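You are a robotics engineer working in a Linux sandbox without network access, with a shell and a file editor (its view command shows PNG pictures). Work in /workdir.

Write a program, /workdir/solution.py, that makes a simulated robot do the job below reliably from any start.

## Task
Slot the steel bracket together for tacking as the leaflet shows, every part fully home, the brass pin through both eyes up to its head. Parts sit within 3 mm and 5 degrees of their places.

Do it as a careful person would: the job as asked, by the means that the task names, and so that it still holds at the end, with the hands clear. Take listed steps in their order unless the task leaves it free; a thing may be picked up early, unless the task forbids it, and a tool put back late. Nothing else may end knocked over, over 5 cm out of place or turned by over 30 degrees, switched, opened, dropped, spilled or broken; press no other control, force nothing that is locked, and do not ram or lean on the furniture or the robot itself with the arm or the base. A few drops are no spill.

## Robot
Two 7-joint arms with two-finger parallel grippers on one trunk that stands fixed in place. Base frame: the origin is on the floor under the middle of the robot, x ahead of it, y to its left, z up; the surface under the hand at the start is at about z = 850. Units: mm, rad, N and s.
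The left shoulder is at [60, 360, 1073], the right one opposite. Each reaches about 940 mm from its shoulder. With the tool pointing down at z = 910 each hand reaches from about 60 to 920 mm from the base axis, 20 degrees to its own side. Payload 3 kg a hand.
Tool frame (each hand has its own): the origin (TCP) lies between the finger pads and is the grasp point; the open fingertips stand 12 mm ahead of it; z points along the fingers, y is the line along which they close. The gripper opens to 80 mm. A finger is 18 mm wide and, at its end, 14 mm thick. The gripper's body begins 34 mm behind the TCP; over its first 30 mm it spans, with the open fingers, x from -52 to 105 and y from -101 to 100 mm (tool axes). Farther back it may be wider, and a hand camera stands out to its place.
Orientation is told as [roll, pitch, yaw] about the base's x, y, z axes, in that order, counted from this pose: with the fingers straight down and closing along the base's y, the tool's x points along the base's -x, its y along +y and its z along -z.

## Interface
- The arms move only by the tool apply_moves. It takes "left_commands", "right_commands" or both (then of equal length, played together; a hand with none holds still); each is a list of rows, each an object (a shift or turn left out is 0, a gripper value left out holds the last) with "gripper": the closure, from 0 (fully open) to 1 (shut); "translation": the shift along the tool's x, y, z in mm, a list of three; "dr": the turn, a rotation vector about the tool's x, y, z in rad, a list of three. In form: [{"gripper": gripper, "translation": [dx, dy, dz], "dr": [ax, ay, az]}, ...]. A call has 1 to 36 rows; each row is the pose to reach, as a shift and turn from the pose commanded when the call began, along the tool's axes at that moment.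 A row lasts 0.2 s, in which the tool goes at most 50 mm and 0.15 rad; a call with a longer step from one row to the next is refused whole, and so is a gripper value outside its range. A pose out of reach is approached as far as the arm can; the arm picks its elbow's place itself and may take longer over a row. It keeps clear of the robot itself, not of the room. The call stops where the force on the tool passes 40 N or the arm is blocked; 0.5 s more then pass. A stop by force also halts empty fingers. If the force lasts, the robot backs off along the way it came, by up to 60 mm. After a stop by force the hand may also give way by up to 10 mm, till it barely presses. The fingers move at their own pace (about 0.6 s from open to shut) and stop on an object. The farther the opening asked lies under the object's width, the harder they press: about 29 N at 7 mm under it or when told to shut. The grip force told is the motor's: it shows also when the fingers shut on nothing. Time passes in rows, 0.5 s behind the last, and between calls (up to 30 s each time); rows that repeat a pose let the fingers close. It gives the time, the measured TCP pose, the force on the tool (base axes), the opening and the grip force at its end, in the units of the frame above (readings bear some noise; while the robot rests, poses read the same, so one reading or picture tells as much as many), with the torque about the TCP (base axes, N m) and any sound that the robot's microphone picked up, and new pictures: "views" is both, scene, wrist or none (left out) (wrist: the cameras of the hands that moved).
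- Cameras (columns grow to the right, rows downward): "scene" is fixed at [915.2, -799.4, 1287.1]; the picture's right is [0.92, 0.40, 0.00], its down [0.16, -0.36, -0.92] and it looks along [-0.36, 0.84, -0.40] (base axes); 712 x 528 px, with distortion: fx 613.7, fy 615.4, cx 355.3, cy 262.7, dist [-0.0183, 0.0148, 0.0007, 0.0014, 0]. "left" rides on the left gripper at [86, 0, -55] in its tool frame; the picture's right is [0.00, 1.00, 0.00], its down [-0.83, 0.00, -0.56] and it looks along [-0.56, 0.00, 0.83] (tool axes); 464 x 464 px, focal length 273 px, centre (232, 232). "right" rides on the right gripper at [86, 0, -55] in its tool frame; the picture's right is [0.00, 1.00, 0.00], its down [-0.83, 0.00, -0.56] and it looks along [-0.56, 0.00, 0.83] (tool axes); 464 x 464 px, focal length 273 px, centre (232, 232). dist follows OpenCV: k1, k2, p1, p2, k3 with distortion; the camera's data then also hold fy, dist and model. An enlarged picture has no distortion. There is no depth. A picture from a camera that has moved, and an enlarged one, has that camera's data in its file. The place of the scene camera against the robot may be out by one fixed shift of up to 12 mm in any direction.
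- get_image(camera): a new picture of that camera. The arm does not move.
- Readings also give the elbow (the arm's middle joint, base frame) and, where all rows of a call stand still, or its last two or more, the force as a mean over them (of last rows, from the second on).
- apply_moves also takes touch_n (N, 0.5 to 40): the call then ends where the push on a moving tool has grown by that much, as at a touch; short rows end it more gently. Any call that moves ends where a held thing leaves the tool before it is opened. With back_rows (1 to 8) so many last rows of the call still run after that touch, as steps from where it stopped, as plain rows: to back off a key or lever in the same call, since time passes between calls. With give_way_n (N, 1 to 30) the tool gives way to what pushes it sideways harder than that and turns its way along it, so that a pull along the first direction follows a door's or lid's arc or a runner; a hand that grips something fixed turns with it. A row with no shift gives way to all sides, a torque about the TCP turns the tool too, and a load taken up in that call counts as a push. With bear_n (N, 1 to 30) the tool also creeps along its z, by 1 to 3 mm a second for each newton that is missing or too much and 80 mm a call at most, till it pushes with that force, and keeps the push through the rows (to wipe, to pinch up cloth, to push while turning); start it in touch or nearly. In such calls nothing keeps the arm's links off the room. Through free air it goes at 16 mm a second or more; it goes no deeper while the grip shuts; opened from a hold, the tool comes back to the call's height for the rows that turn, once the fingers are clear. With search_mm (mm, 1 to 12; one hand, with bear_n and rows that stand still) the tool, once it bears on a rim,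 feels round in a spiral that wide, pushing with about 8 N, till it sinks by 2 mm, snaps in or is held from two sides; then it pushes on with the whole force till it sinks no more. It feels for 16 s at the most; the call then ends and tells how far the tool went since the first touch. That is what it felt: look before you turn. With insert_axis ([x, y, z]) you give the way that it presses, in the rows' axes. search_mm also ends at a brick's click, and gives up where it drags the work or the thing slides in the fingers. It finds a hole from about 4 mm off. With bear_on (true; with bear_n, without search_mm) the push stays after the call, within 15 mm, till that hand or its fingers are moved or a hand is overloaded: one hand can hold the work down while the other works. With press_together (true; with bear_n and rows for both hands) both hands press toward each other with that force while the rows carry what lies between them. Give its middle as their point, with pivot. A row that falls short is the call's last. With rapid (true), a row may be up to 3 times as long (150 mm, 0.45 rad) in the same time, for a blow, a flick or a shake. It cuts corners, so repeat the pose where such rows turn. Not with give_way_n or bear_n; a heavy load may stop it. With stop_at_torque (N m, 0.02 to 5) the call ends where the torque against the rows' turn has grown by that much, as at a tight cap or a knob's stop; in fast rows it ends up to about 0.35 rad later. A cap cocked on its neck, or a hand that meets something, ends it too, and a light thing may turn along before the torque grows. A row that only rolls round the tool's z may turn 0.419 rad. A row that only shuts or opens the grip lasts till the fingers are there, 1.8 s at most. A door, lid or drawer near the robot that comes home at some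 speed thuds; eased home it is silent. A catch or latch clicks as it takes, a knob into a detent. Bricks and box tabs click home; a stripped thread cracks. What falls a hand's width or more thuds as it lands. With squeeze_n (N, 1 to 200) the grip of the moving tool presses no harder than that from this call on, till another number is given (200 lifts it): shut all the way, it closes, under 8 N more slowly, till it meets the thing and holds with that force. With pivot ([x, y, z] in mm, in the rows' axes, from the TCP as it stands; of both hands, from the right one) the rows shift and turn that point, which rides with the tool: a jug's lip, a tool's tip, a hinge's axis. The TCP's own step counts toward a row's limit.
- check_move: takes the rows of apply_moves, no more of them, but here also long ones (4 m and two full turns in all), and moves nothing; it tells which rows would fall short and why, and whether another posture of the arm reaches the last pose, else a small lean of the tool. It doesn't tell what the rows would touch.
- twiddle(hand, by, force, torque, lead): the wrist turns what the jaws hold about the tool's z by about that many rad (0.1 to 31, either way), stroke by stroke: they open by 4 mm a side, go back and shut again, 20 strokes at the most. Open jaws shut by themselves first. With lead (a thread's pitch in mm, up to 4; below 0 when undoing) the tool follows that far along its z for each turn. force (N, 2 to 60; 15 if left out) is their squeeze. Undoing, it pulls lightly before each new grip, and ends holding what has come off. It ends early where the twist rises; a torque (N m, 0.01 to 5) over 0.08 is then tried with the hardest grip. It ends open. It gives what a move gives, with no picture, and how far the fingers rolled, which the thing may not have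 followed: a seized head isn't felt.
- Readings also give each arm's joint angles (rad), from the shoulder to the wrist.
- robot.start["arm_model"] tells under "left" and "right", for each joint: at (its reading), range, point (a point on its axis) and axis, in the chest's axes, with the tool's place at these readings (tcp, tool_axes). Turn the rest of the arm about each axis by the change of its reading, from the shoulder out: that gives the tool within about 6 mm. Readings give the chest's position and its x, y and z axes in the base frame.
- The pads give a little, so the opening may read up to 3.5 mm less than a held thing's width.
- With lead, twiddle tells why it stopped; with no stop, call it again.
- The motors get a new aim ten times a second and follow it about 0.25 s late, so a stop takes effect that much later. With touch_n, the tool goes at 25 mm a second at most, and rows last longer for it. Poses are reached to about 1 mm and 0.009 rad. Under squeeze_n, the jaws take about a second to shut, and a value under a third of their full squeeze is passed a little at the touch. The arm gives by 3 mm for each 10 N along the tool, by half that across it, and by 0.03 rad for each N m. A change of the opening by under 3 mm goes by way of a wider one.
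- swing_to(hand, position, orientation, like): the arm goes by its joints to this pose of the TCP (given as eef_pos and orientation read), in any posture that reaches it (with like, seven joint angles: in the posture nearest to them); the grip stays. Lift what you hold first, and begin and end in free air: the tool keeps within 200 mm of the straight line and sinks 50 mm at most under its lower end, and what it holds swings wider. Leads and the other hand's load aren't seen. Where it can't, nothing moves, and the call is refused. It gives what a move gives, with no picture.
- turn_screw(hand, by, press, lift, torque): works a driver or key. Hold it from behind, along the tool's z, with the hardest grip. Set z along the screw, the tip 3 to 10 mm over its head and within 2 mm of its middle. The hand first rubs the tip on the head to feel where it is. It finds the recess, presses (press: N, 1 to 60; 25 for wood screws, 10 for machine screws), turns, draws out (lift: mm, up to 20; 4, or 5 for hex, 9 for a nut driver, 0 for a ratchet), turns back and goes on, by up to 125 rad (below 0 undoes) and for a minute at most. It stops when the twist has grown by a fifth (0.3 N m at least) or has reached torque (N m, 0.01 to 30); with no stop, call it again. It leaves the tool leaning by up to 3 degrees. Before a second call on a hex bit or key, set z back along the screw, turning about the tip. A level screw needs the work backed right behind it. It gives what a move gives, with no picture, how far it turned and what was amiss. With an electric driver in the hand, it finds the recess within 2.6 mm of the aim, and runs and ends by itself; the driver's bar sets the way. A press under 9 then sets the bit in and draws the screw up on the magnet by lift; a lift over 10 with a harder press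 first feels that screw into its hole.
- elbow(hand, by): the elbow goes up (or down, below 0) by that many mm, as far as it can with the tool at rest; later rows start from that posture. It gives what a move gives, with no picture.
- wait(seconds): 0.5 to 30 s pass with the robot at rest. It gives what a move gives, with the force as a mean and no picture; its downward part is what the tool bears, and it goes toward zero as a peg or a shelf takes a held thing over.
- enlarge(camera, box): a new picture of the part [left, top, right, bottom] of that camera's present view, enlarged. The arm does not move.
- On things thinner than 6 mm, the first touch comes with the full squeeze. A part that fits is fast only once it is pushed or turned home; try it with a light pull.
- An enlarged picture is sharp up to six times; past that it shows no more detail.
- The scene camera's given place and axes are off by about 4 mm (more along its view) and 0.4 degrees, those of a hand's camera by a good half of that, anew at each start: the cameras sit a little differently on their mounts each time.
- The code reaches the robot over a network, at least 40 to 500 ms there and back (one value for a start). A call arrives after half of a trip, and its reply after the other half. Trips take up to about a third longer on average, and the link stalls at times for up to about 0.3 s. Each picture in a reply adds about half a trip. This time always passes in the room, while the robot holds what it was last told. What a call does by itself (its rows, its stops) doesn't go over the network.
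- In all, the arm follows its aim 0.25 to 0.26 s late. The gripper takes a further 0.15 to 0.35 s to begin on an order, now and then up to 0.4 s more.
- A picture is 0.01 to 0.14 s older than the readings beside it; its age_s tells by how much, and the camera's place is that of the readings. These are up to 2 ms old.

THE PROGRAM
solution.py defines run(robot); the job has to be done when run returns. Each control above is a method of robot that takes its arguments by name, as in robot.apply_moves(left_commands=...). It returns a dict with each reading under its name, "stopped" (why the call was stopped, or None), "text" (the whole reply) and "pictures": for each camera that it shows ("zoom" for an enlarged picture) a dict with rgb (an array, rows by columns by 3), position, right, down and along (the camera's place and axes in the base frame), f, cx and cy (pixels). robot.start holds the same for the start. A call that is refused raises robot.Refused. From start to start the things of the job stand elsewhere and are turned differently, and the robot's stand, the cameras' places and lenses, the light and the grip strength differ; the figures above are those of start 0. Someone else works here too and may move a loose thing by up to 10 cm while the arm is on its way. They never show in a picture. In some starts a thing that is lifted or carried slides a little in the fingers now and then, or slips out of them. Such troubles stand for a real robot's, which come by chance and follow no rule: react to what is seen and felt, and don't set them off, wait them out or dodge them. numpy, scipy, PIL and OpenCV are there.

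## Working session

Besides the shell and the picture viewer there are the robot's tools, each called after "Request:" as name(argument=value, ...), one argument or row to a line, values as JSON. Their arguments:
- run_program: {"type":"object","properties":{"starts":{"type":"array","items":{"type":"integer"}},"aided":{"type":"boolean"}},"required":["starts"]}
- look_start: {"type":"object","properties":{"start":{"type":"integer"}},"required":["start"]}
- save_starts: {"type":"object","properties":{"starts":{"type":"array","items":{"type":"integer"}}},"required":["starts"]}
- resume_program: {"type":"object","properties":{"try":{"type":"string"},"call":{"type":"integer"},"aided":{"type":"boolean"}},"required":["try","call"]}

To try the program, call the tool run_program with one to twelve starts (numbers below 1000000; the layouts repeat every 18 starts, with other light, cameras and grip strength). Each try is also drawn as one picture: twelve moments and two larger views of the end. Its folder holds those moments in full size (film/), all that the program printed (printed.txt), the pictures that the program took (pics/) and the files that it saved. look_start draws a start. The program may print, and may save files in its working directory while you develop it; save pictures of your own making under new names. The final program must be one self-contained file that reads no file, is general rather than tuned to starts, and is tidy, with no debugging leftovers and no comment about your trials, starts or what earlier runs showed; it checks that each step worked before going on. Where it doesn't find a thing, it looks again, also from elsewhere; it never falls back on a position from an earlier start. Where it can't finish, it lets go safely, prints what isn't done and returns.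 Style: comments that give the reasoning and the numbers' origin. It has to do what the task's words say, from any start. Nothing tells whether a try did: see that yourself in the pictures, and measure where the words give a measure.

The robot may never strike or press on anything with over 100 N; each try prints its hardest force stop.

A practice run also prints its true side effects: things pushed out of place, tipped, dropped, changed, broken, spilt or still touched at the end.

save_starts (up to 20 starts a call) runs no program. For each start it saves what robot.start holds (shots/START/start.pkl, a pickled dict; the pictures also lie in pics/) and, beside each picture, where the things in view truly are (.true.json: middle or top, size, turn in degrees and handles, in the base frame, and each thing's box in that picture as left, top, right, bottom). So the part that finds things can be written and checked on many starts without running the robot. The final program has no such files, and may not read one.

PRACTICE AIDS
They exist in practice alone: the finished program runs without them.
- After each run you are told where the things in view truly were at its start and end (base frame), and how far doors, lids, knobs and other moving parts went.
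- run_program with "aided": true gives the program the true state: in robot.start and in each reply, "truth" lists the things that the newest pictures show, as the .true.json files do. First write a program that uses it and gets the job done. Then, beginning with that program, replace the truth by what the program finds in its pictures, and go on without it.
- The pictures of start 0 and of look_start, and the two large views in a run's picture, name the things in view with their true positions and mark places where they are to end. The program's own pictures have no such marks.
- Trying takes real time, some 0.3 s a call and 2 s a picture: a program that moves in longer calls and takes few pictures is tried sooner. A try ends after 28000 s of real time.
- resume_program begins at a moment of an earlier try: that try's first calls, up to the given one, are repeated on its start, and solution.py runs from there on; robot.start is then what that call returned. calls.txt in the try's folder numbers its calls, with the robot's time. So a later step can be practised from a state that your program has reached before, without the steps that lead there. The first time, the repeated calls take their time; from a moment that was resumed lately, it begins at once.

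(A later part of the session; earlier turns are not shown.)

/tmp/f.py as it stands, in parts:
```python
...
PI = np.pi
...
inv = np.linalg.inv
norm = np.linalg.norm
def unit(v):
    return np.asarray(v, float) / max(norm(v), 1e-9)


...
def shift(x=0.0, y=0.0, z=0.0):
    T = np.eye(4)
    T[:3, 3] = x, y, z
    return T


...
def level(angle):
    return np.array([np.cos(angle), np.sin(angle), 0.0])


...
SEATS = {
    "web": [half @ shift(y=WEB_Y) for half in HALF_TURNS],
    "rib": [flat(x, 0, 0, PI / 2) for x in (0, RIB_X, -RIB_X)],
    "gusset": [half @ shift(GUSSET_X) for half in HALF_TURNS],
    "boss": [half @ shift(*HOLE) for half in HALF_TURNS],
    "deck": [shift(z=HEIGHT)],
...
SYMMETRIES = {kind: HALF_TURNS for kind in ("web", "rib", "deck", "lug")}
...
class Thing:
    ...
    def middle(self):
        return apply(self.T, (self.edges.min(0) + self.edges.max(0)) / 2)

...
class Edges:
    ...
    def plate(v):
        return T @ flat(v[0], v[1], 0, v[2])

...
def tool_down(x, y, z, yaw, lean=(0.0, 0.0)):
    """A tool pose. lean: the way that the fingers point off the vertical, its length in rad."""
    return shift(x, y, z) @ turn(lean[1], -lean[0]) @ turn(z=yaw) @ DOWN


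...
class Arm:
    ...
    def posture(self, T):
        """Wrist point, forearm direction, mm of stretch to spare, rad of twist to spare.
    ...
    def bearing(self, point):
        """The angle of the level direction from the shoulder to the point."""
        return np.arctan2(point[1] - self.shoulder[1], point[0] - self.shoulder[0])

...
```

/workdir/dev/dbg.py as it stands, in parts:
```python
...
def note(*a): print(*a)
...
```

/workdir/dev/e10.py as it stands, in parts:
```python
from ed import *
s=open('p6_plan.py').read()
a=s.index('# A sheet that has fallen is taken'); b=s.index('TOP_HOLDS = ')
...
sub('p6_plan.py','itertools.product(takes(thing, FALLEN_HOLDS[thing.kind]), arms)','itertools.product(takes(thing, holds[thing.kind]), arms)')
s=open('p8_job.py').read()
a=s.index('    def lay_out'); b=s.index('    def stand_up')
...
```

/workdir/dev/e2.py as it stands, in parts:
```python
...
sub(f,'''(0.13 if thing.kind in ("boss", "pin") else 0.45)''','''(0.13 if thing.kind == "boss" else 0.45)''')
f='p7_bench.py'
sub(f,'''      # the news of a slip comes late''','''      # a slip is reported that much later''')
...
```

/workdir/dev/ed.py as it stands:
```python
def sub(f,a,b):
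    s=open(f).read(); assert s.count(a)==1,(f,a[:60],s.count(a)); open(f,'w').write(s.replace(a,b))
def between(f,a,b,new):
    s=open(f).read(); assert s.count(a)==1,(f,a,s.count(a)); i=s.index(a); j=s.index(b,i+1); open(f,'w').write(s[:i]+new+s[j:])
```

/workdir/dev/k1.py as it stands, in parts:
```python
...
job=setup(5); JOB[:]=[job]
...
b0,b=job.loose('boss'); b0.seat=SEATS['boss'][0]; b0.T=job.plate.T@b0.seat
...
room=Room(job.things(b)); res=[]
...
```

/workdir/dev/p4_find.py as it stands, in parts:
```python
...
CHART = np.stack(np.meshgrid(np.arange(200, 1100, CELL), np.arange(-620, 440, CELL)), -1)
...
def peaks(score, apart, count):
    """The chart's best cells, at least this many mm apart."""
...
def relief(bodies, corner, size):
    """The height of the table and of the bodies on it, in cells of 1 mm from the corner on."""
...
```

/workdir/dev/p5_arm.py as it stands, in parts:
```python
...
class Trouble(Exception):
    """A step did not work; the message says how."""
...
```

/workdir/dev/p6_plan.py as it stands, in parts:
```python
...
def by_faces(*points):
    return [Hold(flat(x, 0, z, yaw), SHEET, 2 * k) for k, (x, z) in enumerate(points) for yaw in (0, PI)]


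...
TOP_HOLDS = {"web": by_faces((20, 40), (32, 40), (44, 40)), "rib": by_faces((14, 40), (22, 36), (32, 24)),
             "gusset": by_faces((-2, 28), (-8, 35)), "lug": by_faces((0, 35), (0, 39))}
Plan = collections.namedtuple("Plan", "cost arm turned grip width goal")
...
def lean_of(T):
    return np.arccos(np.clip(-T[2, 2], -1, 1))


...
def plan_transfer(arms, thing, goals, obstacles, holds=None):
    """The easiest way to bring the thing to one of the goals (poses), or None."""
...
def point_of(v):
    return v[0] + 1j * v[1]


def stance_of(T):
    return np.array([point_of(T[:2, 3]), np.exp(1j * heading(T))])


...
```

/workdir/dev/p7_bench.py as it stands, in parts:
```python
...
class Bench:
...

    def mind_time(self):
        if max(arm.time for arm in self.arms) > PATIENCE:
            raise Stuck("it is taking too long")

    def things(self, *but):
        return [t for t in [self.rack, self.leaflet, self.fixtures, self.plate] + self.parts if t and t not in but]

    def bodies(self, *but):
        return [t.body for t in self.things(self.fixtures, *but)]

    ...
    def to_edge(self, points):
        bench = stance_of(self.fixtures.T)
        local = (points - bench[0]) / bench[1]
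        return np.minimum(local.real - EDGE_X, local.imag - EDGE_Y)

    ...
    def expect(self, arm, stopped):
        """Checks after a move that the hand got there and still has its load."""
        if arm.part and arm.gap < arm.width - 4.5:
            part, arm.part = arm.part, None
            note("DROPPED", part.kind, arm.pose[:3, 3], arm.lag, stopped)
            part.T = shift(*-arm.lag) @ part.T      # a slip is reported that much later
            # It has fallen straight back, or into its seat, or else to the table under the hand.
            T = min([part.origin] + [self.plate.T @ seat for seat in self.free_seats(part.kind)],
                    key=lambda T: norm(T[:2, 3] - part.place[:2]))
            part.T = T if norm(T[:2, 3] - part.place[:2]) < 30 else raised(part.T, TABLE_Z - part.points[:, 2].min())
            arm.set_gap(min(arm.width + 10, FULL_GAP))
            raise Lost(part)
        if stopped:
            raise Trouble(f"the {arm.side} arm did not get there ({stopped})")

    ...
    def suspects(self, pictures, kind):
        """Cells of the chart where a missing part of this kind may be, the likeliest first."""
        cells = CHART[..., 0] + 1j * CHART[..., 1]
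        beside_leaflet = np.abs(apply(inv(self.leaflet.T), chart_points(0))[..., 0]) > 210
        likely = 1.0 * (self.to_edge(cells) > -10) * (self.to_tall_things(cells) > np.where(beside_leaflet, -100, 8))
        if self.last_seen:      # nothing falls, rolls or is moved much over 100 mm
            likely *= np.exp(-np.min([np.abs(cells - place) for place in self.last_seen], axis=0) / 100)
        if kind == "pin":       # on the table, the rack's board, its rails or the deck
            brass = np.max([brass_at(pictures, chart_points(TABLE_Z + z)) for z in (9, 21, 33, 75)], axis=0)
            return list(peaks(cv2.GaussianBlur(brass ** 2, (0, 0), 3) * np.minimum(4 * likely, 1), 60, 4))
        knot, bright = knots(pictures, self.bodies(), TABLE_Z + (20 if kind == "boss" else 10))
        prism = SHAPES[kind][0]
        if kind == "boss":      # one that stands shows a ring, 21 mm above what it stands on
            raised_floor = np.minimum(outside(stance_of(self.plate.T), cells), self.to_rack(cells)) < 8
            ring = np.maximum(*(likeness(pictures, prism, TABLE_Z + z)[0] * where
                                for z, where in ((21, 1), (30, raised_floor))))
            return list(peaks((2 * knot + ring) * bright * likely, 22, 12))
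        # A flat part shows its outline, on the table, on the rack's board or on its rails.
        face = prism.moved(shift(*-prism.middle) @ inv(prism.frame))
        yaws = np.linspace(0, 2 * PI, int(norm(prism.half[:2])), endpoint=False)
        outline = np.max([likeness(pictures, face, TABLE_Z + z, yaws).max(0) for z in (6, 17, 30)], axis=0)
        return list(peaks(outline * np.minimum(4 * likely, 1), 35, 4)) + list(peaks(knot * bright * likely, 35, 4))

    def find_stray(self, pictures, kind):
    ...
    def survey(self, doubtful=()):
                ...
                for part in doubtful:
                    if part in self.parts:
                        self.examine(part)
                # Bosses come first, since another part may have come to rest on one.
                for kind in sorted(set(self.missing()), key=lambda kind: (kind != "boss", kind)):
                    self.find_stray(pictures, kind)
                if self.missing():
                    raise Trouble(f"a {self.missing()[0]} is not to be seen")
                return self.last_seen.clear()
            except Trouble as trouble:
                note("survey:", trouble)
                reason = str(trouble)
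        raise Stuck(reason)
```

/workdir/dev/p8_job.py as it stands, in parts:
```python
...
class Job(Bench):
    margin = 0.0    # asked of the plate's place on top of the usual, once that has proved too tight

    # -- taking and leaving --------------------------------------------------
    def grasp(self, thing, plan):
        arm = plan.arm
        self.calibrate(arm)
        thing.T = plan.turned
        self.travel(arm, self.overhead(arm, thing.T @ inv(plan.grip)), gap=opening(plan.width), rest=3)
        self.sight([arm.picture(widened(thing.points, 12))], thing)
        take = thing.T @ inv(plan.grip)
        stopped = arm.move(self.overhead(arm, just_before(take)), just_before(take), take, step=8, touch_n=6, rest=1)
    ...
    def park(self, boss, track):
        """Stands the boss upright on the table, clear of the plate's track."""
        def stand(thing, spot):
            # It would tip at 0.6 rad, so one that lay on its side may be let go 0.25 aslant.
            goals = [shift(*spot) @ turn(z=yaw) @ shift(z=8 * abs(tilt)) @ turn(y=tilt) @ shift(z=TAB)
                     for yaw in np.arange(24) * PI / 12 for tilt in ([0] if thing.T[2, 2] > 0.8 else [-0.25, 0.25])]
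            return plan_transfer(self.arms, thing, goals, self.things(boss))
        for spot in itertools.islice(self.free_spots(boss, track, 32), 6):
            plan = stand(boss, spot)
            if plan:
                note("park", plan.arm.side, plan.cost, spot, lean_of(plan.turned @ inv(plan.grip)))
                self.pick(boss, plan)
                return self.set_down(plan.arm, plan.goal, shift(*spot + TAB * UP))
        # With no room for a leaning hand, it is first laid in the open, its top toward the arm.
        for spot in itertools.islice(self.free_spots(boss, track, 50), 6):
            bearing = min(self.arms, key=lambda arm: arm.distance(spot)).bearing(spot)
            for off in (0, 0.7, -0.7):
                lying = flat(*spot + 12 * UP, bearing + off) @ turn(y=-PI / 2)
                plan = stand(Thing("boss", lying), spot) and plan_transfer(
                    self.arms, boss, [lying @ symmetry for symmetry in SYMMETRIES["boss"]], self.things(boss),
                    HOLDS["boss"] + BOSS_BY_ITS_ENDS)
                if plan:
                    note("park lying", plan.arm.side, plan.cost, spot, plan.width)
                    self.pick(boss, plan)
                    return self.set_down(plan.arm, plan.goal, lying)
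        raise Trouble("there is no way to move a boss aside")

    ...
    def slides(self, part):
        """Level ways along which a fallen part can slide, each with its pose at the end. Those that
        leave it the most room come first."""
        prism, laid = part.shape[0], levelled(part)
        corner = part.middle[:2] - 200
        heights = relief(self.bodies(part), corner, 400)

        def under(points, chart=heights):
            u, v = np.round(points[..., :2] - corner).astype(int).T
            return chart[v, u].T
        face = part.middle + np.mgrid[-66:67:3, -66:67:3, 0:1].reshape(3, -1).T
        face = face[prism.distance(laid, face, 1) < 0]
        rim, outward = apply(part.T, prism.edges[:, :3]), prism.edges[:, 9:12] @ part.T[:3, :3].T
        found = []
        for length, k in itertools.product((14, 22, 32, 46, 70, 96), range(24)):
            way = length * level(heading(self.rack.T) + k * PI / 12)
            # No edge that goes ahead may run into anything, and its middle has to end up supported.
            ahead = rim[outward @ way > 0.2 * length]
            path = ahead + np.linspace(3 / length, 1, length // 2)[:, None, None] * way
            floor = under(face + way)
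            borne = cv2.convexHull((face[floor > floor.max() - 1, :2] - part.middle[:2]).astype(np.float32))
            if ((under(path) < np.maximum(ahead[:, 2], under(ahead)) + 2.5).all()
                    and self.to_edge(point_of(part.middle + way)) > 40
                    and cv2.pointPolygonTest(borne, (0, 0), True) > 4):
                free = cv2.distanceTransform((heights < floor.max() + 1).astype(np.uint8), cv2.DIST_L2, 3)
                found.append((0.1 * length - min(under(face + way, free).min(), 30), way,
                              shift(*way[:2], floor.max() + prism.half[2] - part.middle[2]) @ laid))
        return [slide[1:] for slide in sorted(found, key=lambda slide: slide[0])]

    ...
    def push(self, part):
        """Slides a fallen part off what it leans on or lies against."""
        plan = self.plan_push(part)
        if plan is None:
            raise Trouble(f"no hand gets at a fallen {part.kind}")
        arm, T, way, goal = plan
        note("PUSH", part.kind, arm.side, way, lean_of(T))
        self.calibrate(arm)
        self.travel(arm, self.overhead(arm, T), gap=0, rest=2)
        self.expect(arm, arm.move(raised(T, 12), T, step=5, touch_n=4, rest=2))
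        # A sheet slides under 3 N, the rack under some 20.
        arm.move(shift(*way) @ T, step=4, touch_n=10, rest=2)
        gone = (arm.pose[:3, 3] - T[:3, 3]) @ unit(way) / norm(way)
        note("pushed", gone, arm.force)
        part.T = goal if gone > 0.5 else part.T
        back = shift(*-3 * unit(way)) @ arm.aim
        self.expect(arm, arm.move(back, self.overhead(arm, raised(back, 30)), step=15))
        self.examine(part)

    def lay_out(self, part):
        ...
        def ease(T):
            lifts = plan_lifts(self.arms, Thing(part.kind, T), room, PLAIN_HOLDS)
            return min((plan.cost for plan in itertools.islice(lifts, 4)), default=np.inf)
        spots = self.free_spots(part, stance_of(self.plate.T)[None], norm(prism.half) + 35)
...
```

```bash
cd /workdir/dev; cat tb.py tb.sh; cat k1.py; cat cfg.py; cat inj.py
```

```text
from gen import *
import signal
dbg.settle=lambda p,s,T,o:(T,0)
_ho=Job.hand_over
def ho(self,a,b): self.want=SHEET; _ho(self,a,b)
Job.hand_over=ho
def ex(self,part):
    if part.kind in FALLEN_HOLDS: part.T=rest(self,part,T=part.T)
Job.examine=ex
S=[s for k in (0,1) for s in pickle.load(open(f'/workdir/dev/fall{k}.pkl','rb'))]
try: S+=pickle.load(open('/workdir/dev/fallreal.pkl','rb'))
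except Exception: pass
def state(i):
    N,th,j=S[i]; job=setup(N); JOB[:]=[job]; ts=[]
    for k,T,s in th: t=Thing(k,T); t.seat=None if s is None else SEATS[k][s]; ts.append(t)
    job.rack,job.leaflet,job.fixtures,job.plate=ts[:4]; job.parts=ts[4:]; job.want=1
    for a in job.arms: a.calibrated=True
    return job,ts[j]
def alarm(*a): raise Stuck('cpu')
def draw(job,part,r=110):
    H=relief(job.bodies(part),part.middle[:2]-r,2*r); im=np.dstack([np.clip(40+(H-850)**.6*17,0,255)]*3).astype(np.uint8)
    for p in part.points: im[int(p[1]-part.middle[1]+r),int(p[0]-part.middle[0]+r)]=(255,np.clip((p[2]-850)*5,0,255),0)
    return im[::-1].copy()
if __name__=='__main__':
    signal.signal(signal.SIGALRM,alarm)
    if os.environ.get('NOPUSH'): Job.plan_push=lambda s,p:None
    for i in eval(sys.argv[1]):
        job,part=state(i); NOTES.clear(); t0=time.time(); signal.alarm(int(os.environ.get('CPU',90))); res='LOOP'
        head='%d %s z%.0f t%.0f'%(i,part.kind,part.middle[2]-850,np.degrees(np.arccos(abs((part.T@part.shape[0].frame)[2,2]))))
        try:
            for _ in range(9):
                job.install(part.kind)
                if part.seat is not None or (part.T[2,2]>.99 and part.kind!='deck'): res='ok'; break
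        except (Trouble,Stuck) as e: res='FAIL '+str(e)[:20]
        signal.alarm(0)
        print(head,''.join(dict(PLAN='i',PUSH='P',STAN='S',park='b',hook='t',LAYO='L')[n[:4]] for n in NOTES if n[:4] in('PLAN','PUSH','STAN','park','LAYO') or n[:5]=='hook '),res,'%.0fs'%(time.time()-t0),flush=True)
export OMP_NUM_THREADS=1 OPENBLAS_NUM_THREADS=1
timeout 560 python3 tb.py "list($1)[0::2]" > /tmp/a0 2>&1 &
timeout 560 python3 tb.py "list($1)[1::2]" > /tmp/a1 2>&1; wait
cat /tmp/a0 /tmp/a1 | sort -n > /tmp/tb.txt; echo ok $(grep -c " ok" /tmp/tb.txt) of $(wc -l < /tmp/tb.txt)
from mock import *
job=setup(5); JOB[:]=[job]
for a in job.arms: a.calibrated=True
print(job.rack.place,job.leaflet.place)
job.plate.T=flat(489,-221,858,np.radians(123))
for k in('web','rib','gusset'):
    for p,s in zip(job.loose(k),SEATS[k]): p.seat=s; p.T=job.plate.T@s
b0,b=job.loose('boss'); b0.seat=SEATS['boss'][0]; b0.T=job.plate.T@b0.seat
b.T=shift(892,-30,857.5)
print(apply(inv(job.rack.T),b.place),apply(inv(job.leaflet.T),b.place),[a.distance(b.place) for a in job.arms])
room=Room(job.things(b)); res=[]
for base,turned,tool,w in takes(b,HOLDS['boss']):
    T=turned@tool
    for a in job.arms:
        st=np.min([a.posture(raised(T,h))[2:] for h in (0,80)],axis=0)
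        if st[0]>-25 and st[1]>0: res.append((round(st[0]),round(a.posture(T)[2]),a.side,round(lean_of(T),2),tool[:3,3].round(1).tolist(),round(room(a,T,40),1),round(Room([],True)(a,T,40),1),round(Room([job.leaflet],False)(a,T,40),1),round(Room([job.fixtures],False)(a,T,40),1)))
res=[r for r in res if r[6]>0]
for r in sorted(res)[::-1][:4]: print(r)
for x in (892,896,900):
    b.T=shift(x,-30,857.5); t0=time.time(); goals=[job.plate.T@SEATS['boss'][1]@s for s in SYMMETRIES['boss']]
    p=plan_transfer(job.arms,b,goals,job.things(b)); print(x,p and (p.cost,inv(p.grip)[:3,3],lean_of(p.turned@inv(p.grip))),time.time()-t0)
SEED=3; NDROP=3; PDROP=dict(web=.15,rib=.15,gusset=.3,deck=.5,lug=.4,pin=.6); PCARRY=.3; TMAX=2400; STOPAT=None; UNW=('rib','boss')
# ---- development only: injected drops
_pick=Job.pick; INJ=dict(n=0,rng=None,done=set()); SETBACKS=14
def pick(self,thing,plan):
    _pick(self,thing,plan); arm=plan.arm
    if INJ['rng'] is None: INJ['rng']=np.random.default_rng(int(abs(arm.robot.start['right_eef_pos'][0]*10+arm.robot.start['right_wrist_force'][0]*100))+SEED)
    rng=INJ['rng']
    if id(thing) in INJ['done'] or INJ['n']>=NDROP or plan.goal is None or rng.random()>PDROP.get(thing.kind,0) or (thing.kind,len(self.seated(thing.kind))) in INJ['done']: return
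    INJ['done']|={id(thing),(thing.kind,len(self.seated(thing.kind)))}; INJ['n']+=1
    if rng.random()<PCARRY:
        s=rng.uniform(.2,1); end=self.overhead(arm,plan.goal@inv(arm.grip)); a,b=arm.coordinates(arm.aim),arm.coordinates(end); c=a+s*(b-a); arm.move(tool_down(*c[:4],c[4:])); how='carry %.2f'%s
    else:
        d=rng.choice([-1,1])*rng.uniform(2,6); arm.move(arm.aim@shift(0,d,0)); how='rack %.1f'%d
    if arm.gap>arm.width-4: arm.set_gap(min(80,arm.width+6)); arm.set_gap(0)
    note('INJECT',thing.kind,how); self.expect(arm,None)
Job.pick=pick
_examine=Job.examine
def examine(self,part):
    _examine(self,part)
    ts=[t for t in LOG[-1]['truth'] or [] if part.kind in t['name']]; known=[apply(p.T,CENTRE[p.kind]) for p in self.parts if p is not part]
    ts=[t for t in ts if min(norm(k-t['centre']) for k in known)>5]; c=apply(part.T,CENTRE[part.kind])
    if ts: t=min(ts,key=lambda t:norm(c-t['centre'])); note('   TRUTH',part in self.parts,'err',c-t['centre'],'h%.0f t%d'%(t['centre'][2]-850,t['tilt']),'mine t%.0f'%np.degrees(np.arccos(np.clip(part.T[2,2],-1,1))))
Job.examine=examine
_survey=Job.survey
def survey(self,*a):
    if LOG and LOG[-1]['time'] and LOG[-1]['time']>TMAX: raise RuntimeError('time')
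    return _survey(self,*a)
Job.survey=survey
_install=Job.install
def install(self,kind):
    if LOG[-1]['time'] and LOG[-1]['time']>TMAX or kind==STOPAT: raise RuntimeError('stop')
    return _install(self,kind)
Job.install=install
_insert=Job.insert
def insert(self,arm,*a):
    key=('unwind',arm.side)
    if key not in INJ['done'] and arm.part.kind in UNW:
        INJ['done'].add(key); self.unwind(arm); note('INJECT unwound',arm.side,arm.pose[:3,3],arm.joints)
    return _insert(self,arm,*a)
Job.insert=insert
```

```bash
cd /workdir/dev; cat p4_find.py; cat k2.py k3.py real.py
```

```text
# ---------------------------------------------------------------------------
# Finding things anywhere on the table. The pictures are laid on a level chart,
# where what lies at the chart's height agrees between them and the lamps'
# reflections do not.
# ---------------------------------------------------------------------------
CELL = 2.0
CHART = np.stack(np.meshgrid(np.arange(200, 1100, CELL), np.arange(-620, 440, CELL)), -1)


def chart_points(z, thin=1):
    grid = CHART[::thin, ::thin]
    return np.dstack([grid, np.full(grid.shape[:2], z)])


def coverage(picture, z, others=()):
    """1 for the chart's cells that the picture shows, else 0."""
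    points = chart_points(z, 2)
    seen = picture.shows(points.reshape(-1, 3), others).reshape(points.shape[:2]).astype(np.float32)
    return cv2.resize(cv2.erode(seen, np.ones((3, 3))), CHART.shape[1::-1], interpolation=cv2.INTER_NEAREST)


def peaks(score, apart, count):
    """The chart's best cells, at least this many mm apart."""
    score = score.copy()
    for _ in range(count):
        cell = np.unravel_index(score.argmax(), score.shape)
        if score[cell] <= 0:
            return
        yield cell
        score[norm(CHART - CHART[cell], axis=2) < apart] = 0


def likeness(pictures, prism, z, yaws=(0,)):
    """Charts, one for each yaw, of how well the prism's upper face, level at z, suits the pictures."""
    field, views = 0, 0.5
    for picture in pictures:
        seen = coverage(picture, z)
        field = field + edge_field(picture.sample(picture.project(chart_points(z)))) * seen[..., None]
        views = views + seen
    field = cv2.GaussianBlur(field / views[..., None], (0, 0), 1.3)
    outline, scores = prism.edges[prism.edges[:, 8] > 0.5], []
    radius = int(norm(outline[:, :2], axis=1).max() / CELL) + 2
    for yaw in yaws:
        u, v = np.round(apply(turn(z=yaw), outline[:, :3])[:, :2] / CELL).astype(int).T + radius
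        template = np.zeros((2 * radius + 1, 2 * radius + 1, 2), np.float32)
        np.add.at(template, (v, u), doubled(apply(turn(z=yaw), outline[:, 9:12])) / len(outline))
        scores.append(sum(cv2.filter2D(field[..., k], -1, template[..., k]) for k in (0, 1)))
    return np.array(scores)


def scan(pictures, prism, z, count):
    """Likely poses of a prism, alike after half a turn, whose upper face is level at z."""
    # From one yaw to the next, the outline moves by 3 cells at most.
    yaws = np.linspace(0, PI, int(norm(prism.half[:2]) / CELL), endpoint=False)
    scores = likeness(pictures, prism, z, yaws)
    return [flat(*CHART[cell], z, yaws[scores[:, cell[0], cell[1]].argmax()])
            for cell in peaks(scores.max(0), 20, count)]


def best_fit(pictures, shape, guesses, others, spans):
    """The best of the guesses and its support, each fitted in the picture that shows most of it.

    One picture at a time, because a camera that is not yet calibrated puts them a few mm apart.
    """
    best = (None, 0.0)
    for T in guesses:
        sets = edges_in(pictures, shape, T, others)
        if sets:
            picture = max(sets, key=lambda e: np.minimum(e.scale, 1).sum()).picture
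            T, quality = fit([picture], shape, T, others, spans)
            # A guess that is mostly hidden is easily confirmed by the edges of what hides it.
            best = max(best, (T, quality * min(1, 5 * exposure([picture], shape, T, others))), key=lambda f: f[1])
    return best


def unexplained(picture, known):
    """The picture's edge field without the edges of the known bodies."""
    field = picture.field.copy()
    for k, (shape, T) in enumerate(known):
        for e in edges_in([picture], shape, T, known[:k] + known[k + 1:]):
            half = e.normal[:, ::-1] * [1, -1] * 2.5 * e.scale[:, None]
            cv2.polylines(field, np.stack([e.uv - half, e.uv + half], 1).astype(np.int32), False, (0, 0),
                          max(3, round(1.5 * np.median(e.scale))))
    return field


def knots(pictures, known, z):
    """Charts, at height z, of knots of edges that no known body explains, and of the brightness."""
    logs, views = 0, 1e-12
    for picture in pictures:
        # Reflections are blurred, so they hold little fine detail.
        grey = picture.image.mean(2)
        detail = cv2.GaussianBlur(np.abs(grey - cv2.GaussianBlur(grey, (0, 0), 1.2)), (0, 0), 1.0)
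        field = unexplained(picture, known) * (detail / (detail + 3))[..., None]
        layers = picture.sample(picture.project(chart_points(z)), np.dstack([field, norm(field, axis=2), grey]))
        layers = cv2.GaussianBlur(layers, (0, 0), 8 / CELL)
        # Edges that all run one way cancel here.
        knot = np.maximum(layers[..., 2] - norm(layers[..., :2], axis=2), 0)
        # The mean is a geometric one, so that the pictures have to agree. Far ones count for less.
        weight = coverage(picture, z, known) / ((chart_points(z) - picture.pose[:3, 3]) ** 2).sum(2)
        logs, views = logs + weight * np.log([knot + 0.005, layers[..., 3] / 255]), views + weight
    return np.exp(logs / views) * (views > 1e-9)


def relief(bodies, corner, size):
    """The height of the table and of the bodies on it, in cells of 1 mm from the corner on."""
    heights = np.full((size, size), TABLE_Z, np.float32)
    solids = [apply(T, prism.edges[:, :3]) for shape, T in bodies for prism in shape]
    for points in sorted(solids, key=lambda points: points[:, 2].max()):
        hull = cv2.convexHull(np.round(points[:, :2] - corner).astype(np.int32))
        cv2.fillConvexPoly(heights, hull, points[:, 2].max())
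    return heights


# How a flat part can come to rest: its slope, and in how many turns about its own normal that is tried.
SLOPES = ((0, 1), (0.2, 8), (0.42, 8), (0.7, 4), (1.0, 4), (1.3, 4), (PI / 2, 16))


def landings(pictures, kind, spot, square, others, span=40, step=4.0):
    """Poses of a flat part within the span of the spot, the likeliest first.

    It is let down in every attitude on to what is there, and the outline of the face toward
    each camera is held against the picture. The yaws begin at `square`, that of the rails.
    """
    prism = SHAPES[kind][0]
    rows = prism.moved(inv(prism.frame)).edges
    rows = rows[rows[:, 8] > 0.5]
    rows = rows[::1 + len(rows) // 70]
    outline, tangents = (rows[:, :3] - prism.middle) * [1, 1, 0], rows[:, 3:6]
    grid = spot[:2] + np.mgrid[-span:span + 1:step, -span:span + 1:step].reshape(2, -1).T
    corner = spot[:2] - span - 80
    heights = relief(others, corner, 2 * (span + 80))
    views = []
    for picture in pictures:
        sigma = 0.5 * step * picture.f / norm(picture.pose[:3, 3] - spot)
        field = cv2.GaussianBlur(0.3 * picture.field + 0.7 * unexplained(picture, others), (0, 0), sigma)
        views.append((picture, inv(picture.pose), field * sigma))
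    found = []
    faces = [turn(), turn(y=PI)] if kind == "gusset" else [turn()]
    attitudes = [turn(x=slope) @ turn(z=2 * PI * k / count) @ face
                 for slope, count in SLOPES for k in range(count) for face in faces]
    yaws = square + np.linspace(0, 2 * PI, 4 * round(norm(prism.half) / step), endpoint=False)
    for attitude, yaw in itertools.product(attitudes, yaws):
        R = turn(z=yaw) @ attitude
        points, thickness = apply(R, outline), R[:3, 2] * prism.half[2]
        u, v = ((grid[:, k, None] - corner[k] + points[:, k] + 0.5).astype(np.int32) for k in (0, 1))
        middles = np.c_[grid, (heights[v, u] - points[:, 2]).max(1) + abs(thickness[2])]
        score = 0
        for picture, back, field in views:
            face = points + thickness * np.sign(thickness @ (picture.pose[:3, 3] - spot))
            along = picture.project(spot + face + apply(R, tangents)) - picture.project(spot + face)
            normals = doubled(along[:, ::-1] * [-1, 1]) / (norm(along, axis=1)[:, None] + 1e-9)
            x, y, z = (apply(back, middles).T[:, :, None] + (back[:3, :3] @ face.T)[:, None]).astype(np.float32)
            seen = cv2.remap(field, x / z * picture.f + np.float32(picture.centre[0]),
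                             y / z * picture.f + np.float32(picture.centre[1]), cv2.INTER_NEAREST)
            scale = np.median(norm(along, axis=1))
            score = score + seen.reshape(len(grid), -1) @ normals.ravel().astype(np.float32) / scale
        best = score.argmax()
        found.append((score[best], shift(*middles[best]) @ R @ shift(*-prism.middle) @ inv(prism.frame)))
    return [T for _, T in sorted(found, key=lambda f: -f[0])]


def brass_at(pictures, points):
    """The share of the pictures that show brass at each of these points (rows by columns by 3)."""
    share = 0
    for picture in pictures:
        red, green, blue = cv2.split(np.log(cv2.GaussianBlur(picture.rgb, (0, 0), 1.0).astype(np.float32) + 6))
        # Above the picture's median, this tint is 0.25 to 0.45 on the pin and under 0.15 on wood and steel.
        tint = 2 * green - red - blue
        brass = np.pad(np.clip((tint - np.median(tint) - 0.15) / 0.1, 0, 1)[1:-1, 1:-1], 1)
        share = share + picture.sample(picture.project(points), brass) / len(pictures)
    return share


def recognise_pin(pictures, spot, others):
    """The pin lies where the pictures agree that all of its surface is brass, and nothing around it."""
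    pin = Thing("pin", np.eye(4))
    surface = pin.edges[::11] - pin.middle
    halo = surface * (1.2, 1.6, 1.6)
    points = np.mgrid[-75:76:3, -75:76:3, 0:110:3].reshape(3, 51 * 51, -1).T + [*spot[:2], TABLE_Z]
    middles = points.reshape(-1, 3)[np.argsort(-brass_at(pictures, points).ravel())[:1500:5]]
    # A guess holds the middle, the pitch and the yaw. The best ones are varied by ever less.
    guesses = np.array([(*middle, 0, k * PI / 12) for middle in middles for k in range(24)])
    changes = np.array(list(itertools.product((0, -1, 1), repeat=5))) * [1, 1, 1, 0.04, 0.04]
    for spread in (4, 3, 2.2, 1.6, 1.1, 0.7, 0):
        turns = Rotation.from_euler("yz", guesses[:, 3:]).as_matrix()
        filled, spilled = (brass_at(pictures, shell @ turns.transpose(0, 2, 1) + guesses[:, None, :3]).mean(1)
                           for shell in (surface, halo))
        best = guesses[np.argsort(0.7 * spilled - filled)[:20]]
        guesses = (best[:, None] + spread * changes).reshape(-1, 5)
    x, y, z, pitch, yaw = best[np.abs(best[:, 4] - best[0, 4]) < 0.5].mean(0)
    T = flat(x, y, z, yaw) @ turn(y=pitch) @ shift(*-pin.middle)
    T, quality = fit(pictures, pin.shape, T, others, (2, 2, 2, 0, 0.05, 0.05))
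    return T, max(quality, FOUND) if filled.max() > 0.6 else 0.0


def recognise_boss(pictures, spot, others):
    """A boss stands on its spigot or on its head, or it lies on its side."""
    shape, found = SHAPES["boss"], []
    poses = [shift(z=TAB), shift(z=13.5) @ turn(x=PI)] + [
        flat(0, 0, 12, k * PI / 12) @ turn(y=PI / 2) @ shift(z=-3) for k in range(24)]
    for floor, pose in itertools.product(np.unique(relief(others, spot[:2] - 12, 24).round())[:4], poses):
        T = shift(*spot[:2], floor) @ pose
        found.append(search(pictures, shape, T, others, in_plane(T, UP, 11, 0), 1.4))
    found.sort(key=lambda f: -f[1])
    # It may rest a little aslant, on the edge of something, or lie between two of the yaws.
    found = [fit(pictures, shape, T, others, (2, 2, 2, 0, 0, 0), (1, 1, 1, 0.08, 0.08, 0.08)) for T, _ in found[:4]]
    found += [settle(pictures, shape, T, others) for T, _ in found if abs(T[2, 2]) < 0.5]
    return max(found, key=lambda f: f[1])


def recognise(pictures, kind, spot, square, others):
    """The resting pose of such a part near the spot that suits the pictures best, and its support."""
    if kind == "pin":
        return recognise_pin(pictures, spot, others)
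    if kind == "boss":
        return recognise_boss(pictures, spot, others)
    guesses = []
    for T in landings(pictures, kind, spot, square, others):
        if all(norm(to_twist(inv(guess) @ T) * [1, 1, 1, 30, 30, 30]) > 7 for guess in guesses):
            guesses.append(T)
        if len(guesses) == 30:
            break
    return max((settle(pictures, SHAPES[kind], T, others) for T in guesses), key=lambda f: f[1])


from real import *
R='028_start145'
b=bench(flat(605,32,862,np.radians(-45)),flat(457,-254,858,np.radians(-141.7)),ALL('web','rib','gusset','boss','deck'),[7,10])
ml,T=solve_mount([rp(R,i) for i in (388,391,395,447,449,418)],b.plate.T,b.bodies(b.plate)); print(to_twist(ml),to_twist(inv(b.plate.T)@T)); b.carry(b.plate,T)
mr,T=solve_mount([rp(R,i) for i in (356,360,362,366,426)],b.plate.T,b.bodies(b.plate)); print(to_twist(mr),to_twist(inv(b.plate.T)@T))
b.sight([rp(R,354,mr),rp(R,424,mr)],b.rack)
pickle.dump((b.rack.T,b.plate.T,ml,mr),open('s145.pkl','wb')); ims=[]
for idx,m in(((388,391,393),ml),((360,362,366),mr)):
    P=[rp(R,i,m) for i in idx]; t0=time.time()
    A=sum(np.eye(3)-np.outer(p.pose[:3,2],p.pose[:3,2]) for p in P); c=np.linalg.solve(A,sum((np.eye(3)-np.outer(p.pose[:3,2],p.pose[:3,2]))@p.pose[:3,3] for p in P)); print('aim',c)
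    T,q=recognise(P,'lug',np.array([517,-177,869.]),heading(b.rack.T),b.bodies()); print(Thing('lug',T).middle,T[:3,1],T[:3,2],q,time.time()-t0)
    ims+=[overlay(p,[(SHAPES['lug'],T)],b.bodies()) for p in P]
pickle.dump(T,open('lug145.pkl','wb'))
show(ims,3,(500,500))
from real import *
cases=[]
rT,pT,ml,mr=pickle.load(open('s145.pkl','rb')); R='028_start145'
b=bench(rT,pT,ALL('web','rib','gusset','boss','deck'),[7,10])
cases.append((145,b,[rp(R,351,ml)]+[rp(R,i,mr) for i in (354,356,358)],'lug',np.array([517,-176])))
for n,ps,th,kind,xy in pickle.load(open('strays.pkl','rb')):
    if kind in('boss','pin'): continue
    P=[pic(ps,j) for j in range(4)]
    b=Job.__new__(Job); b.parts=[Thing(k,T) for k,T in th if k not in('rack','leaflet','plate')]
    for k,T in th:
        if k in('rack','leaflet','plate'): setattr(b,k,Thing(k,T))
    b.fixtures=Thing('fixtures',[T for k,T,h in ps[3]['things'] if k=='fixtures'][0]); b.last_seen=[]
    cases.append((n,b,P,kind,np.array(xy)[:2]))
if __name__=='__main__':
  rng=np.random.default_rng(0)
  for n,b,P,kind,xy in cases[int(sys.argv[1])::2]:
    c=xy+rng.uniform(-38,38,2); t0=time.time(); out=[]
    for i,j in itertools.product((0,-1,1),repeat=2):
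        spot=np.r_[c+80*np.array([i,j]),870]; pp=[p for p in P if p.shows(spot[None])[0]]
        if not pp: out.append('-'); continue
        T,q=recognise(pp,kind,spot,heading(b.rack.T),b.bodies()); out.append('%.2f/%d/%d'%(q,len(pp),norm(Thing(kind,T).middle[:2]-xy)))
    print(n,kind,' '.join(out),'%.0fs'%(time.time()-t0),flush=True)
from dbg import *
import json,time,dbg
dbg.note=lambda *a:None
def rp(run,i,mount=None):
    f=glob.glob(f'/workdir/runs/{run}/pics/{i:03d}_*.png')[0]; d=json.load(open(f[:-4]+'.json')); d['rgb']=cv2.imread(f)[...,::-1].copy()
    p=Picture(d,np.eye(4) if mount is None else mount); p.blockers=[(fingers(80)+HAND[:1],p.given@inv(LENS))]; return p
def bench(rack,plate,seated,racked):
    b=Job.__new__(Job); b.rack=Thing('rack',rack); b.fixtures=Thing('fixtures',rack); b.leaflet=Thing('leaflet',rack@shift(190,210,-12)); b.plate=Thing('plate',plate); b.parts=[]; b.last_seen=[]; b.arms=[]
    for k,i in seated: p=Thing(k,plate@SEATS[k][i]); p.seat=SEATS[k][i]; b.parts.append(p)
    for i in racked: b.parts.append(Thing(RACKED[i][0],rack@RACKED[i][1]))
    return b
def ALL(*ks): return [(k,i) for k in ks for i in range(COUNT[k])]
```

```bash
cd /workdir/dev; sed -n 1,130p p5_arm.py
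```

```text
# ---------------------------------------------------------------------------
# The arms.
# ---------------------------------------------------------------------------
DOWN = np.diag([-1.0, 1.0, -1.0, 1.0])     # the tool at orientation [0, 0, 0]
FULL_GAP = 80.0
TIP = 12.0              # fingertips ahead of the TCP
LENS = shift(85.6, 0, -54.7) @ turn(y=-0.597) @ turn(z=PI / 2)     # the camera on the hand, nominally
STRETCH = 692.0         # shoulder to wrist: check_move finds the arm stretched at 695


def tool_down(x, y, z, yaw, lean=(0.0, 0.0)):
    """A tool pose. lean: the way that the fingers point off the vertical, its length in rad."""
    return shift(x, y, z) @ turn(lean[1], -lean[0]) @ turn(z=yaw) @ DOWN


@functools.lru_cache(maxsize=None)
def fingers(gap):
    """Both fingers in the tool frame: the pad, and the shank that slants outward behind it."""
    side = [(0, TIP), (0, -7), (9, -22), (9, -35), (26, -35), (26, -22), (14.5, -7), (14.5, TIP)]
    outline = np.array(side, float) + [gap / 2, 0]
    frame = np.array([[0, 0, 1, 0], [1, 0, 0, 0], [0, 1, 0, 0], [0, 0, 0, 1.0]])
    return [Prism(outline, -9, 9, frame=half @ frame, step=4.0) for half in HALF_TURNS]


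# The rest of the hand, from the task's figures and side views: the body, the
# box on its back, the camera on its stalk, and the round flange.
HAND = [
    Prism([(19, -34), (-19, -34), (-27, -75), (-32, -130), (32, -130), (27, -75)], -101, 101,
          frame=turn(x=PI / 2), step=8.0),
    block(26, 36, -82, -45, x=-40, step=8.0),
    Prism([(96, -50), (73, -67), (28, -88), (28, -100), (85, -87), (109, -70)], -14, 14,
          frame=turn(x=PI / 2), step=8.0),
    Prism(circle(110, n=12), -200, -105, step=25.0)]


class Trouble(Exception):
    """A step did not work; the message says how."""


class Stuck(Exception):
    """There is no point in trying again."""


class Arm:
    def __init__(self, robot, side):
        self.robot, self.side = robot, side
        start = robot.start
        self.shoulder = np.array(start["chest position"]) + (
            np.array(start["arm_model"][side]["point"][0]) @ np.array(start["chest axes"]))
        # The last joint's range is lopsided; this is its middle, as a turn from the arm's plane.
        self.mid_twist = 0.78 if side == "right" else -0.78
        self.mount = np.eye(4)
        self.calibrated = False
        self.part = None        # the thing in the fingers
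        self.grip = None        # its pose in the tool frame
        self.width = None       # and its width between the pads
        self.bias = np.zeros(3)
        self._read(start)
        self.aim = self.pose    # rows count from the commanded pose, so it is kept here
        self.lag = np.zeros(3)  # the way that it went in the last 0.7 s of a call that was cut short
        self._align(Picture(start["pictures"][side], self.mount), 1.0)

    def _read(self, reply):
        def get(name):
            return reply[f"{self.side}_{name}"]
        self.pose = shift(*(get("eef_pos") + self.bias))
        self.pose[:3, :3] = Rotation.from_euler("xyz", get("orientation")).as_matrix()
        self.pose = self.pose @ DOWN
        self.force = np.array(reply.get(f"{self.side}_mean force", get("wrist_force")), float)  # DEV
        self.gap, self.joints, self.time = float(get("finger_gap")), np.array(get("joint angles")), reply["time_s"]
        if self.part:
            self.part.T = self.pose @ self.grip

    def _align(self, picture, share):
        """The pose reading is about 1 mm out against the camera's place, which is the finer of the two."""
        tool = picture.given @ inv(LENS)
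        change = share * (tool[:3, 3] - self.pose[:3, 3])
        self.bias, self.aim, self.pose = self.bias + change, shift(*change) @ self.aim, tool
        if self.part:
            self.part.T = self.pose @ self.grip

    # -- reach ---------------------------------------------------------------
    def posture(self, T):
        """Wrist point, forearm direction, mm of stretch to spare, rad of twist to spare.

        Lengths are those of arm_model: upper arm 327, forearm 393, the wrist
        point 207 behind the TCP and 88 to the side. The elbow is taken to be up.
        """
        z = T[:3, 2]
        behind = T[:3, 3] - 207 * z
        wrist = behind - 88 * unit((behind - self.shoulder) * [1, 1, 0])
        for _ in range(2):
            span = norm(wrist - self.shoulder)
            out = (wrist - self.shoulder) / span
            bend = np.arccos(np.clip((393 ** 2 + span ** 2 - 327 ** 2) / (2 * 393 * span), -1, 1))
            forearm = np.cos(bend + 0.21) * out - np.sin(bend + 0.21) * unit(UP - out[2] * out)
            link = unit(forearm - (forearm @ z) * z)
            wrist = behind - 88 * link
        twist = np.arctan2(-link @ T[:3, 1], -link @ T[:3, 0])
        span = norm(wrist - self.shoulder)
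        # Near the robot's own trunk, or with the tool in line with the forearm, it moves badly.
        cramped = min(span - 280, 600 * (0.96 - forearm @ z))
        return wrist, forearm, min(STRETCH - span, cramped), 2.65 - abs(wrap(twist - self.mid_twist))

    def reaches(self, *poses):
        return all(min(self.posture(T)[2:]) >= 0 for T in poses)

    def bearing(self, point):
        """The angle of the level direction from the shoulder to the point."""
        return np.arctan2(point[1] - self.shoulder[1], point[0] - self.shoulder[0])

    def distance(self, points):
        return norm(np.asarray(points)[..., :2] - self.shoulder[:2], axis=-1)

    def drawn_in(self, T):
        """The pose, moved toward the shoulder as far as the arm's length asks."""
        for _ in range(3):
            wrist = self.posture(T)[0]
            excess = norm(wrist - self.shoulder) - STRETCH
            if excess <= 0:
                break
            T = shift(*-(excess + 1) * level(self.bearing(wrist))) @ T
        return T

    def coordinates(self, T):
        """Position, yaw and lean, with the yaw counted so that it never crosses the joint's stop."""
        z = T[:3, 2]
        lean = unit(z[:2]) * np.arccos(np.clip(-z[2], -1, 1))
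        yaw = heading(inv(turn(lean[1], -lean[0])) @ T @ DOWN)
        middle = self.bearing(T[:3, 3] - 207 * z) + self.mid_twist
```

```bash
cd /workdir/dev; cat > /tmp/e.py <<'EOF'
from ed import sub
sub('p5_arm.py','''        self.mount = np.eye(4)
''','''        self.straightest = 0.96     # the cosine between forearm and tool that is allowed
        self.mount = np.eye(4)
''')
sub('p5_arm.py','600 * (0.96 - forearm @ z)','600 * (self.straightest - forearm @ z)')
sub('p8_job.py','''        raise Trouble("there is no way to move a boss aside")''','''        for arm in self.arms:       # from now on the wrist may be almost straight, which gains some 10 mm of reach
            arm.straightest = 0.99
        raise Trouble("there is no way to move a boss aside")''')
sub('p6_plan.py','''"gusset": by_faces((-2, 28), (-8, 35)), "lug": by_faces((0, 35), (0, 39))}''','''"gusset": by_faces((-2, 28), (-8, 35), (-11, 40)), "lug": by_faces((0, 35), (0, 39), (10, 38))}''')
sub('p8_job.py','''            return min((plan.cost for plan in itertools.islice(lifts, 4)), default=np.inf)''','''            # With its camera over the part's top, a hand is in the way of the other.
            return min((plan.cost + 30 * (plan.grip[0, 2] > 0.5) for plan in itertools.islice(lifts, 4)),
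                       default=np.inf)''')
# pushes
sub('p8_job.py','''        corner = part.middle[:2] - 200
        heights = relief(self.bodies(part), corner, 400)''','''        corner = part.middle[:2] - 250
        heights = relief(self.bodies(part), corner, 500)''')
sub('p8_job.py','(14, 22, 32, 46, 70, 96)','(14, 22, 32, 46, 70, 96, 130, 170)')
sub('p8_job.py','found.append((0.1 * length - min','found.append((0.07 * length - min')
sub('p8_job.py','''                    and self.to_edge(point_of(part.middle + way)) > 40
''','''                    and self.to_edge(point_of(part.middle + way)) > 40
                    and all(abs(point_of(part.middle + way) - place) > 10 for place in self.tried)
''')
sub('p8_job.py','''        note("PUSH", part.kind, arm.side, way, lean_of(T))
''','''        note("PUSH", part.kind, arm.side, way, lean_of(T))
        self.tried += (point_of(part.middle), point_of(part.middle + way))
''')
sub('p8_job.py','''too tight
''','''too tight
    tried = ()      # where pushes began and were aimed, so that a part is not pushed to and fro
''')
# search
sub('p7_bench.py','''were

    def mind_time''','''were
        self.unsearched = collections.defaultdict(lambda: np.ones(CHART.shape[:2]))     # a chart for each kind

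    def mind_time''')
sub('p7_bench.py','''            # It has fallen straight back, or''','''            self.last_seen.append(point_of(part.middle + 70 * unit((part.origin - part.T)[:3, 3])))     # or more
            # It has fallen straight back, or''')
sub('p7_bench.py','''        return list(peaks(outline * np.minimum(4 * likely, 1), 35, 4)) + list(peaks(knot * bright * likely, 35, 4))
''','''        return self.comb(kind, 3 * [outline * np.minimum(4 * likely, 1)] + [knot * bright * likely], likely)

    def comb(self, kind, clues, likely):
        """The best cell of each chart of clues, and then those that cover most of where the part is likely
        to be, since one that leans gives no clue. A look at a cell takes in 35 mm to each side."""
        fresh = self.unsearched[kind]
        for clue in clues + 5 * [None]:
            for cell in peaks(cv2.blur(likely * fresh, (35, 35)) if clue is None else clue * fresh, 0, 1):
                yield cell
                fresh[(np.abs(CHART - CHART[cell]) < 35).all(2)] *= 0.2
''')
sub('p7_bench.py','''                return self.last_seen.clear()''','''                self.unsearched.clear()
                return self.last_seen.clear()''')
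EOF
PYTHONPATH=. python3 /tmp/e.py; cat mk.sh; head -20 dbg.py; cat >> k1.py <<'EOF'
for a in job.arms: a.straightest=.99
for x in (892,900,905,910):
    b.T=shift(x,-30,857.5); t0=time.time(); goals=[job.plate.T@SEATS['boss'][1]@s for s in SYMMETRIES['boss']]
    p=plan_transfer(job.arms,b,goals,job.things(b)); print(x,p and (p.cost,inv(p.grip)[:3,3],lean_of(p.turned@inv(p.grip))),time.time()-t0)
EOF
python3 k1.py | tail -8
```

```text
cd /workdir/dev; cat p[0-9]_*.py rec.py "$@" > ../solution.py; python3 -m py_compile ../solution.py
import pickle,sys,glob
import numpy as np
np.set_printoptions(precision=3,suppress=True,linewidth=170)
for f in sorted(glob.glob('/workdir/dev/p[0-9]_*.py')): exec(compile(open(f).read(),f,'exec'))
from mont import mont
def overlay(p,bodies,others=(),k=1,dots=True):
    im=cv2.resize(p.rgb,None,fx=k,fy=k,interpolation=cv2.INTER_CUBIC) if k!=1 else p.rgb.copy()
    for i,(sh,T) in enumerate(bodies):
        e=Edges(p,sh,T,list(others)+[b for j,b in enumerate(bodies) if j!=i])
        if len(e.points)<1: continue
        d,m=e.match(.25)
        for uv,mm in zip(e.uv,m):
            cv2.circle(im,tuple(int(v) for v in np.round((uv*k-.5)*16)),14,(0,255,0) if mm>.4 else (255,0,0),-1,cv2.LINE_AA,4)
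    return im
def rectified(p,T,xr,yr,s,gridstep=10):
    xs=np.arange(xr[0],xr[1],1/s); ys=np.arange(yr[1],yr[0],-1/s)
    X,Y=np.meshgrid(xs,ys); uv=p.project(apply(T,np.stack([X,Y,0*X],-1)))
    im=p.sample(uv,p.rgb).copy(); g=im.copy()
    for x in np.arange(np.ceil(xr[0]/gridstep)*gridstep,xr[1],gridstep):
        u=int(round((x-xr[0])*s)); cv2.line(g,(u,0),(u,9999),(0,255,255)); cv2.putText(im,'%d'%x,(u+1,10),0,.33,(255,255,0))
(-5, -5, 'right', np.float64(0.75), [10.0, 0.0, 10.0], np.float64(2.6), np.float64(2.6), 20.0, 20.0)
892 None 1.359602928161621
896 None 1.3710873126983643
900 None 1.3484413623809814
892 None 1.6279489994049072
900 None 1.4735093116760254
905 None 1.4808237552642822
910 None 1.4460246562957764
```

```bash
cd /workdir/dev; cat >> k1.py <<'EOF'
b.T=shift(892,-30,857.5); a=job.arms[0]; print(a.shoulder)
for lean in np.arange(.5,1.05,.05):
    T=tool_down(*(b.place+[0,0,10]-10*level(a.bearing(b.place))),a.bearing(b.place)+PI,lean*level(a.bearing(b.place)))
    T2=tool_down(*(b.place+[0,0,10]-10*level(a.bearing(b.place))),a.bearing(b.place),lean*level(a.bearing(b.place)))
    w,f,s,t=a.posture(T); print('%.2f span %.0f fz %.3f tw %.2f %.2f room %.1f %.1f'%(lean,norm(w-a.shoulder),f@T[:3,2],t,a.posture(T2)[3],room(a,T,40),room(a,T2,40)))
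EOF
python3 k1.py | tail -12; grep -n "shoulder" mock.py | head
```

```text
[  59.772 -360.088 1073.   ]
0.50 span 712 fz 0.807 tw 0.29 1.87 room 2.7 2.7
0.55 span 706 fz 0.865 tw 0.29 1.87 room 2.6 2.6
0.60 span 701 fz 0.909 tw 0.29 1.87 room 2.5 2.5
0.65 span 696 fz 0.942 tw 0.29 1.87 room 2.5 -0.8
0.70 span 692 fz 0.967 tw 0.29 1.87 room 2.5 -6.1
0.75 span 689 fz 0.984 tw 0.29 1.87 room 2.6 -11.4
0.80 span 687 fz 0.995 tw 0.29 1.87 room 2.7 -16.5
0.85 span 685 fz 0.874 tw 0.29 1.87 room 2.8 -21.6
0.90 span 684 fz 0.900 tw 0.29 1.87 room -4.5 -26.6
0.95 span 684 fz 0.924 tw 0.29 1.87 room -14.1 -31.5
1.00 span 684 fz 0.944 tw 0.29 1.87 room -23.2 -36.4
```

```bash
cd /workdir/dev; head -9 k1.py > k7.py; cat >> k7.py <<'EOF'
Job.pick=lambda s,t,p:print('  pick',round(p.cost),inv(p.grip)[:3,3],lean_of(p.turned@inv(p.grip)))
Job.set_down=lambda *a:None
job.clutter=np.full(CHART.shape[:2],.01)
for st in(.96,.99):
  for a in job.arms: a.straightest=st
  for x in (886,892,896,900):
    b.T=shift(x,-30,857.5); t0=time.time()
    try: job.park(b,stance_of(job.plate.T)[None]); print(st,x,'ok')
    except Trouble as e: print(st,x,e,time.time()-t0)
EOF
timeout 400 python3 k7.py; grep -n "SYMMETRIES =" -A6 p2_models.py
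```

```text
[615.79   84.321 862.   ] [884.491  84.321 850.   ]
  pick 23 [ 0.   0.  17.5] 0.8726646259971648
0.96 886 ok
  pick 55 [10.  0. 10.] 0.8333333333333337
0.96 892 ok
0.96 896 there is no way to move a boss aside 39.27473497390747
0.96 900 there is no way to move a boss aside 45.34565615653992
  pick 18 [-0.  0. 14.] 0.7853981633974484
0.99 886 ok
  pick 29 [ 5.   0.  10.5] 0.8726646259971649
0.99 892 ok
  pick 54 [10.  0. 10.] 0.8333333333333338
0.99 896 ok
0.99 900 there is no way to move a boss aside 48.813204288482666
106:SYMMETRIES = {kind: HALF_TURNS for kind in ("web", "rib", "deck", "lug")}
107-SYMMETRIES.update(gusset=[turn()], pin=[turn()], boss=[turn(z=k * PI / 12) for k in range(24)])
108-
109-
110-class Thing:
111-    def __init__(self, kind, T):
112-        self.kind, self.shape, self.T = kind, SHAPES[kind], T
```

```bash
cd /workdir/dev; cat > /tmp/e.py <<'EOF'
from ed import sub
sub('p5_arm.py','''        self.straightest = 0.96     # the cosine between forearm and tool that is allowed
''','')
sub('p5_arm.py','600 * (self.straightest - forearm @ z)','600 * (0.96 - forearm @ z)')
sub('p8_job.py','''        for arm in self.arms:       # from now on the wrist may be almost straight, which gains some 10 mm of reach
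            arm.straightest = 0.99
''','')
EOF
PYTHONPATH=. python3 /tmp/e.py; CPU=70 sh tb.sh "[38,58,74,75,3,40,44]"; cat /tmp/tb.txt
```

```text
ok 3 of 7
3 rib z23 t12 i FAIL no hand gets at a fa 4s
38 lug z3 t0 iS ok 18s
40 web z21 t12 i FAIL no hand gets at a fa 3s
44 rib z18 t37 P FAIL no hand gets at a fa 5s
58 lug z17 t27 iLS ok 26s
74 rib z9 t14 PS ok 4s
75 gusset z3 t0 PP FAIL no hand gets at a fa 8s
```

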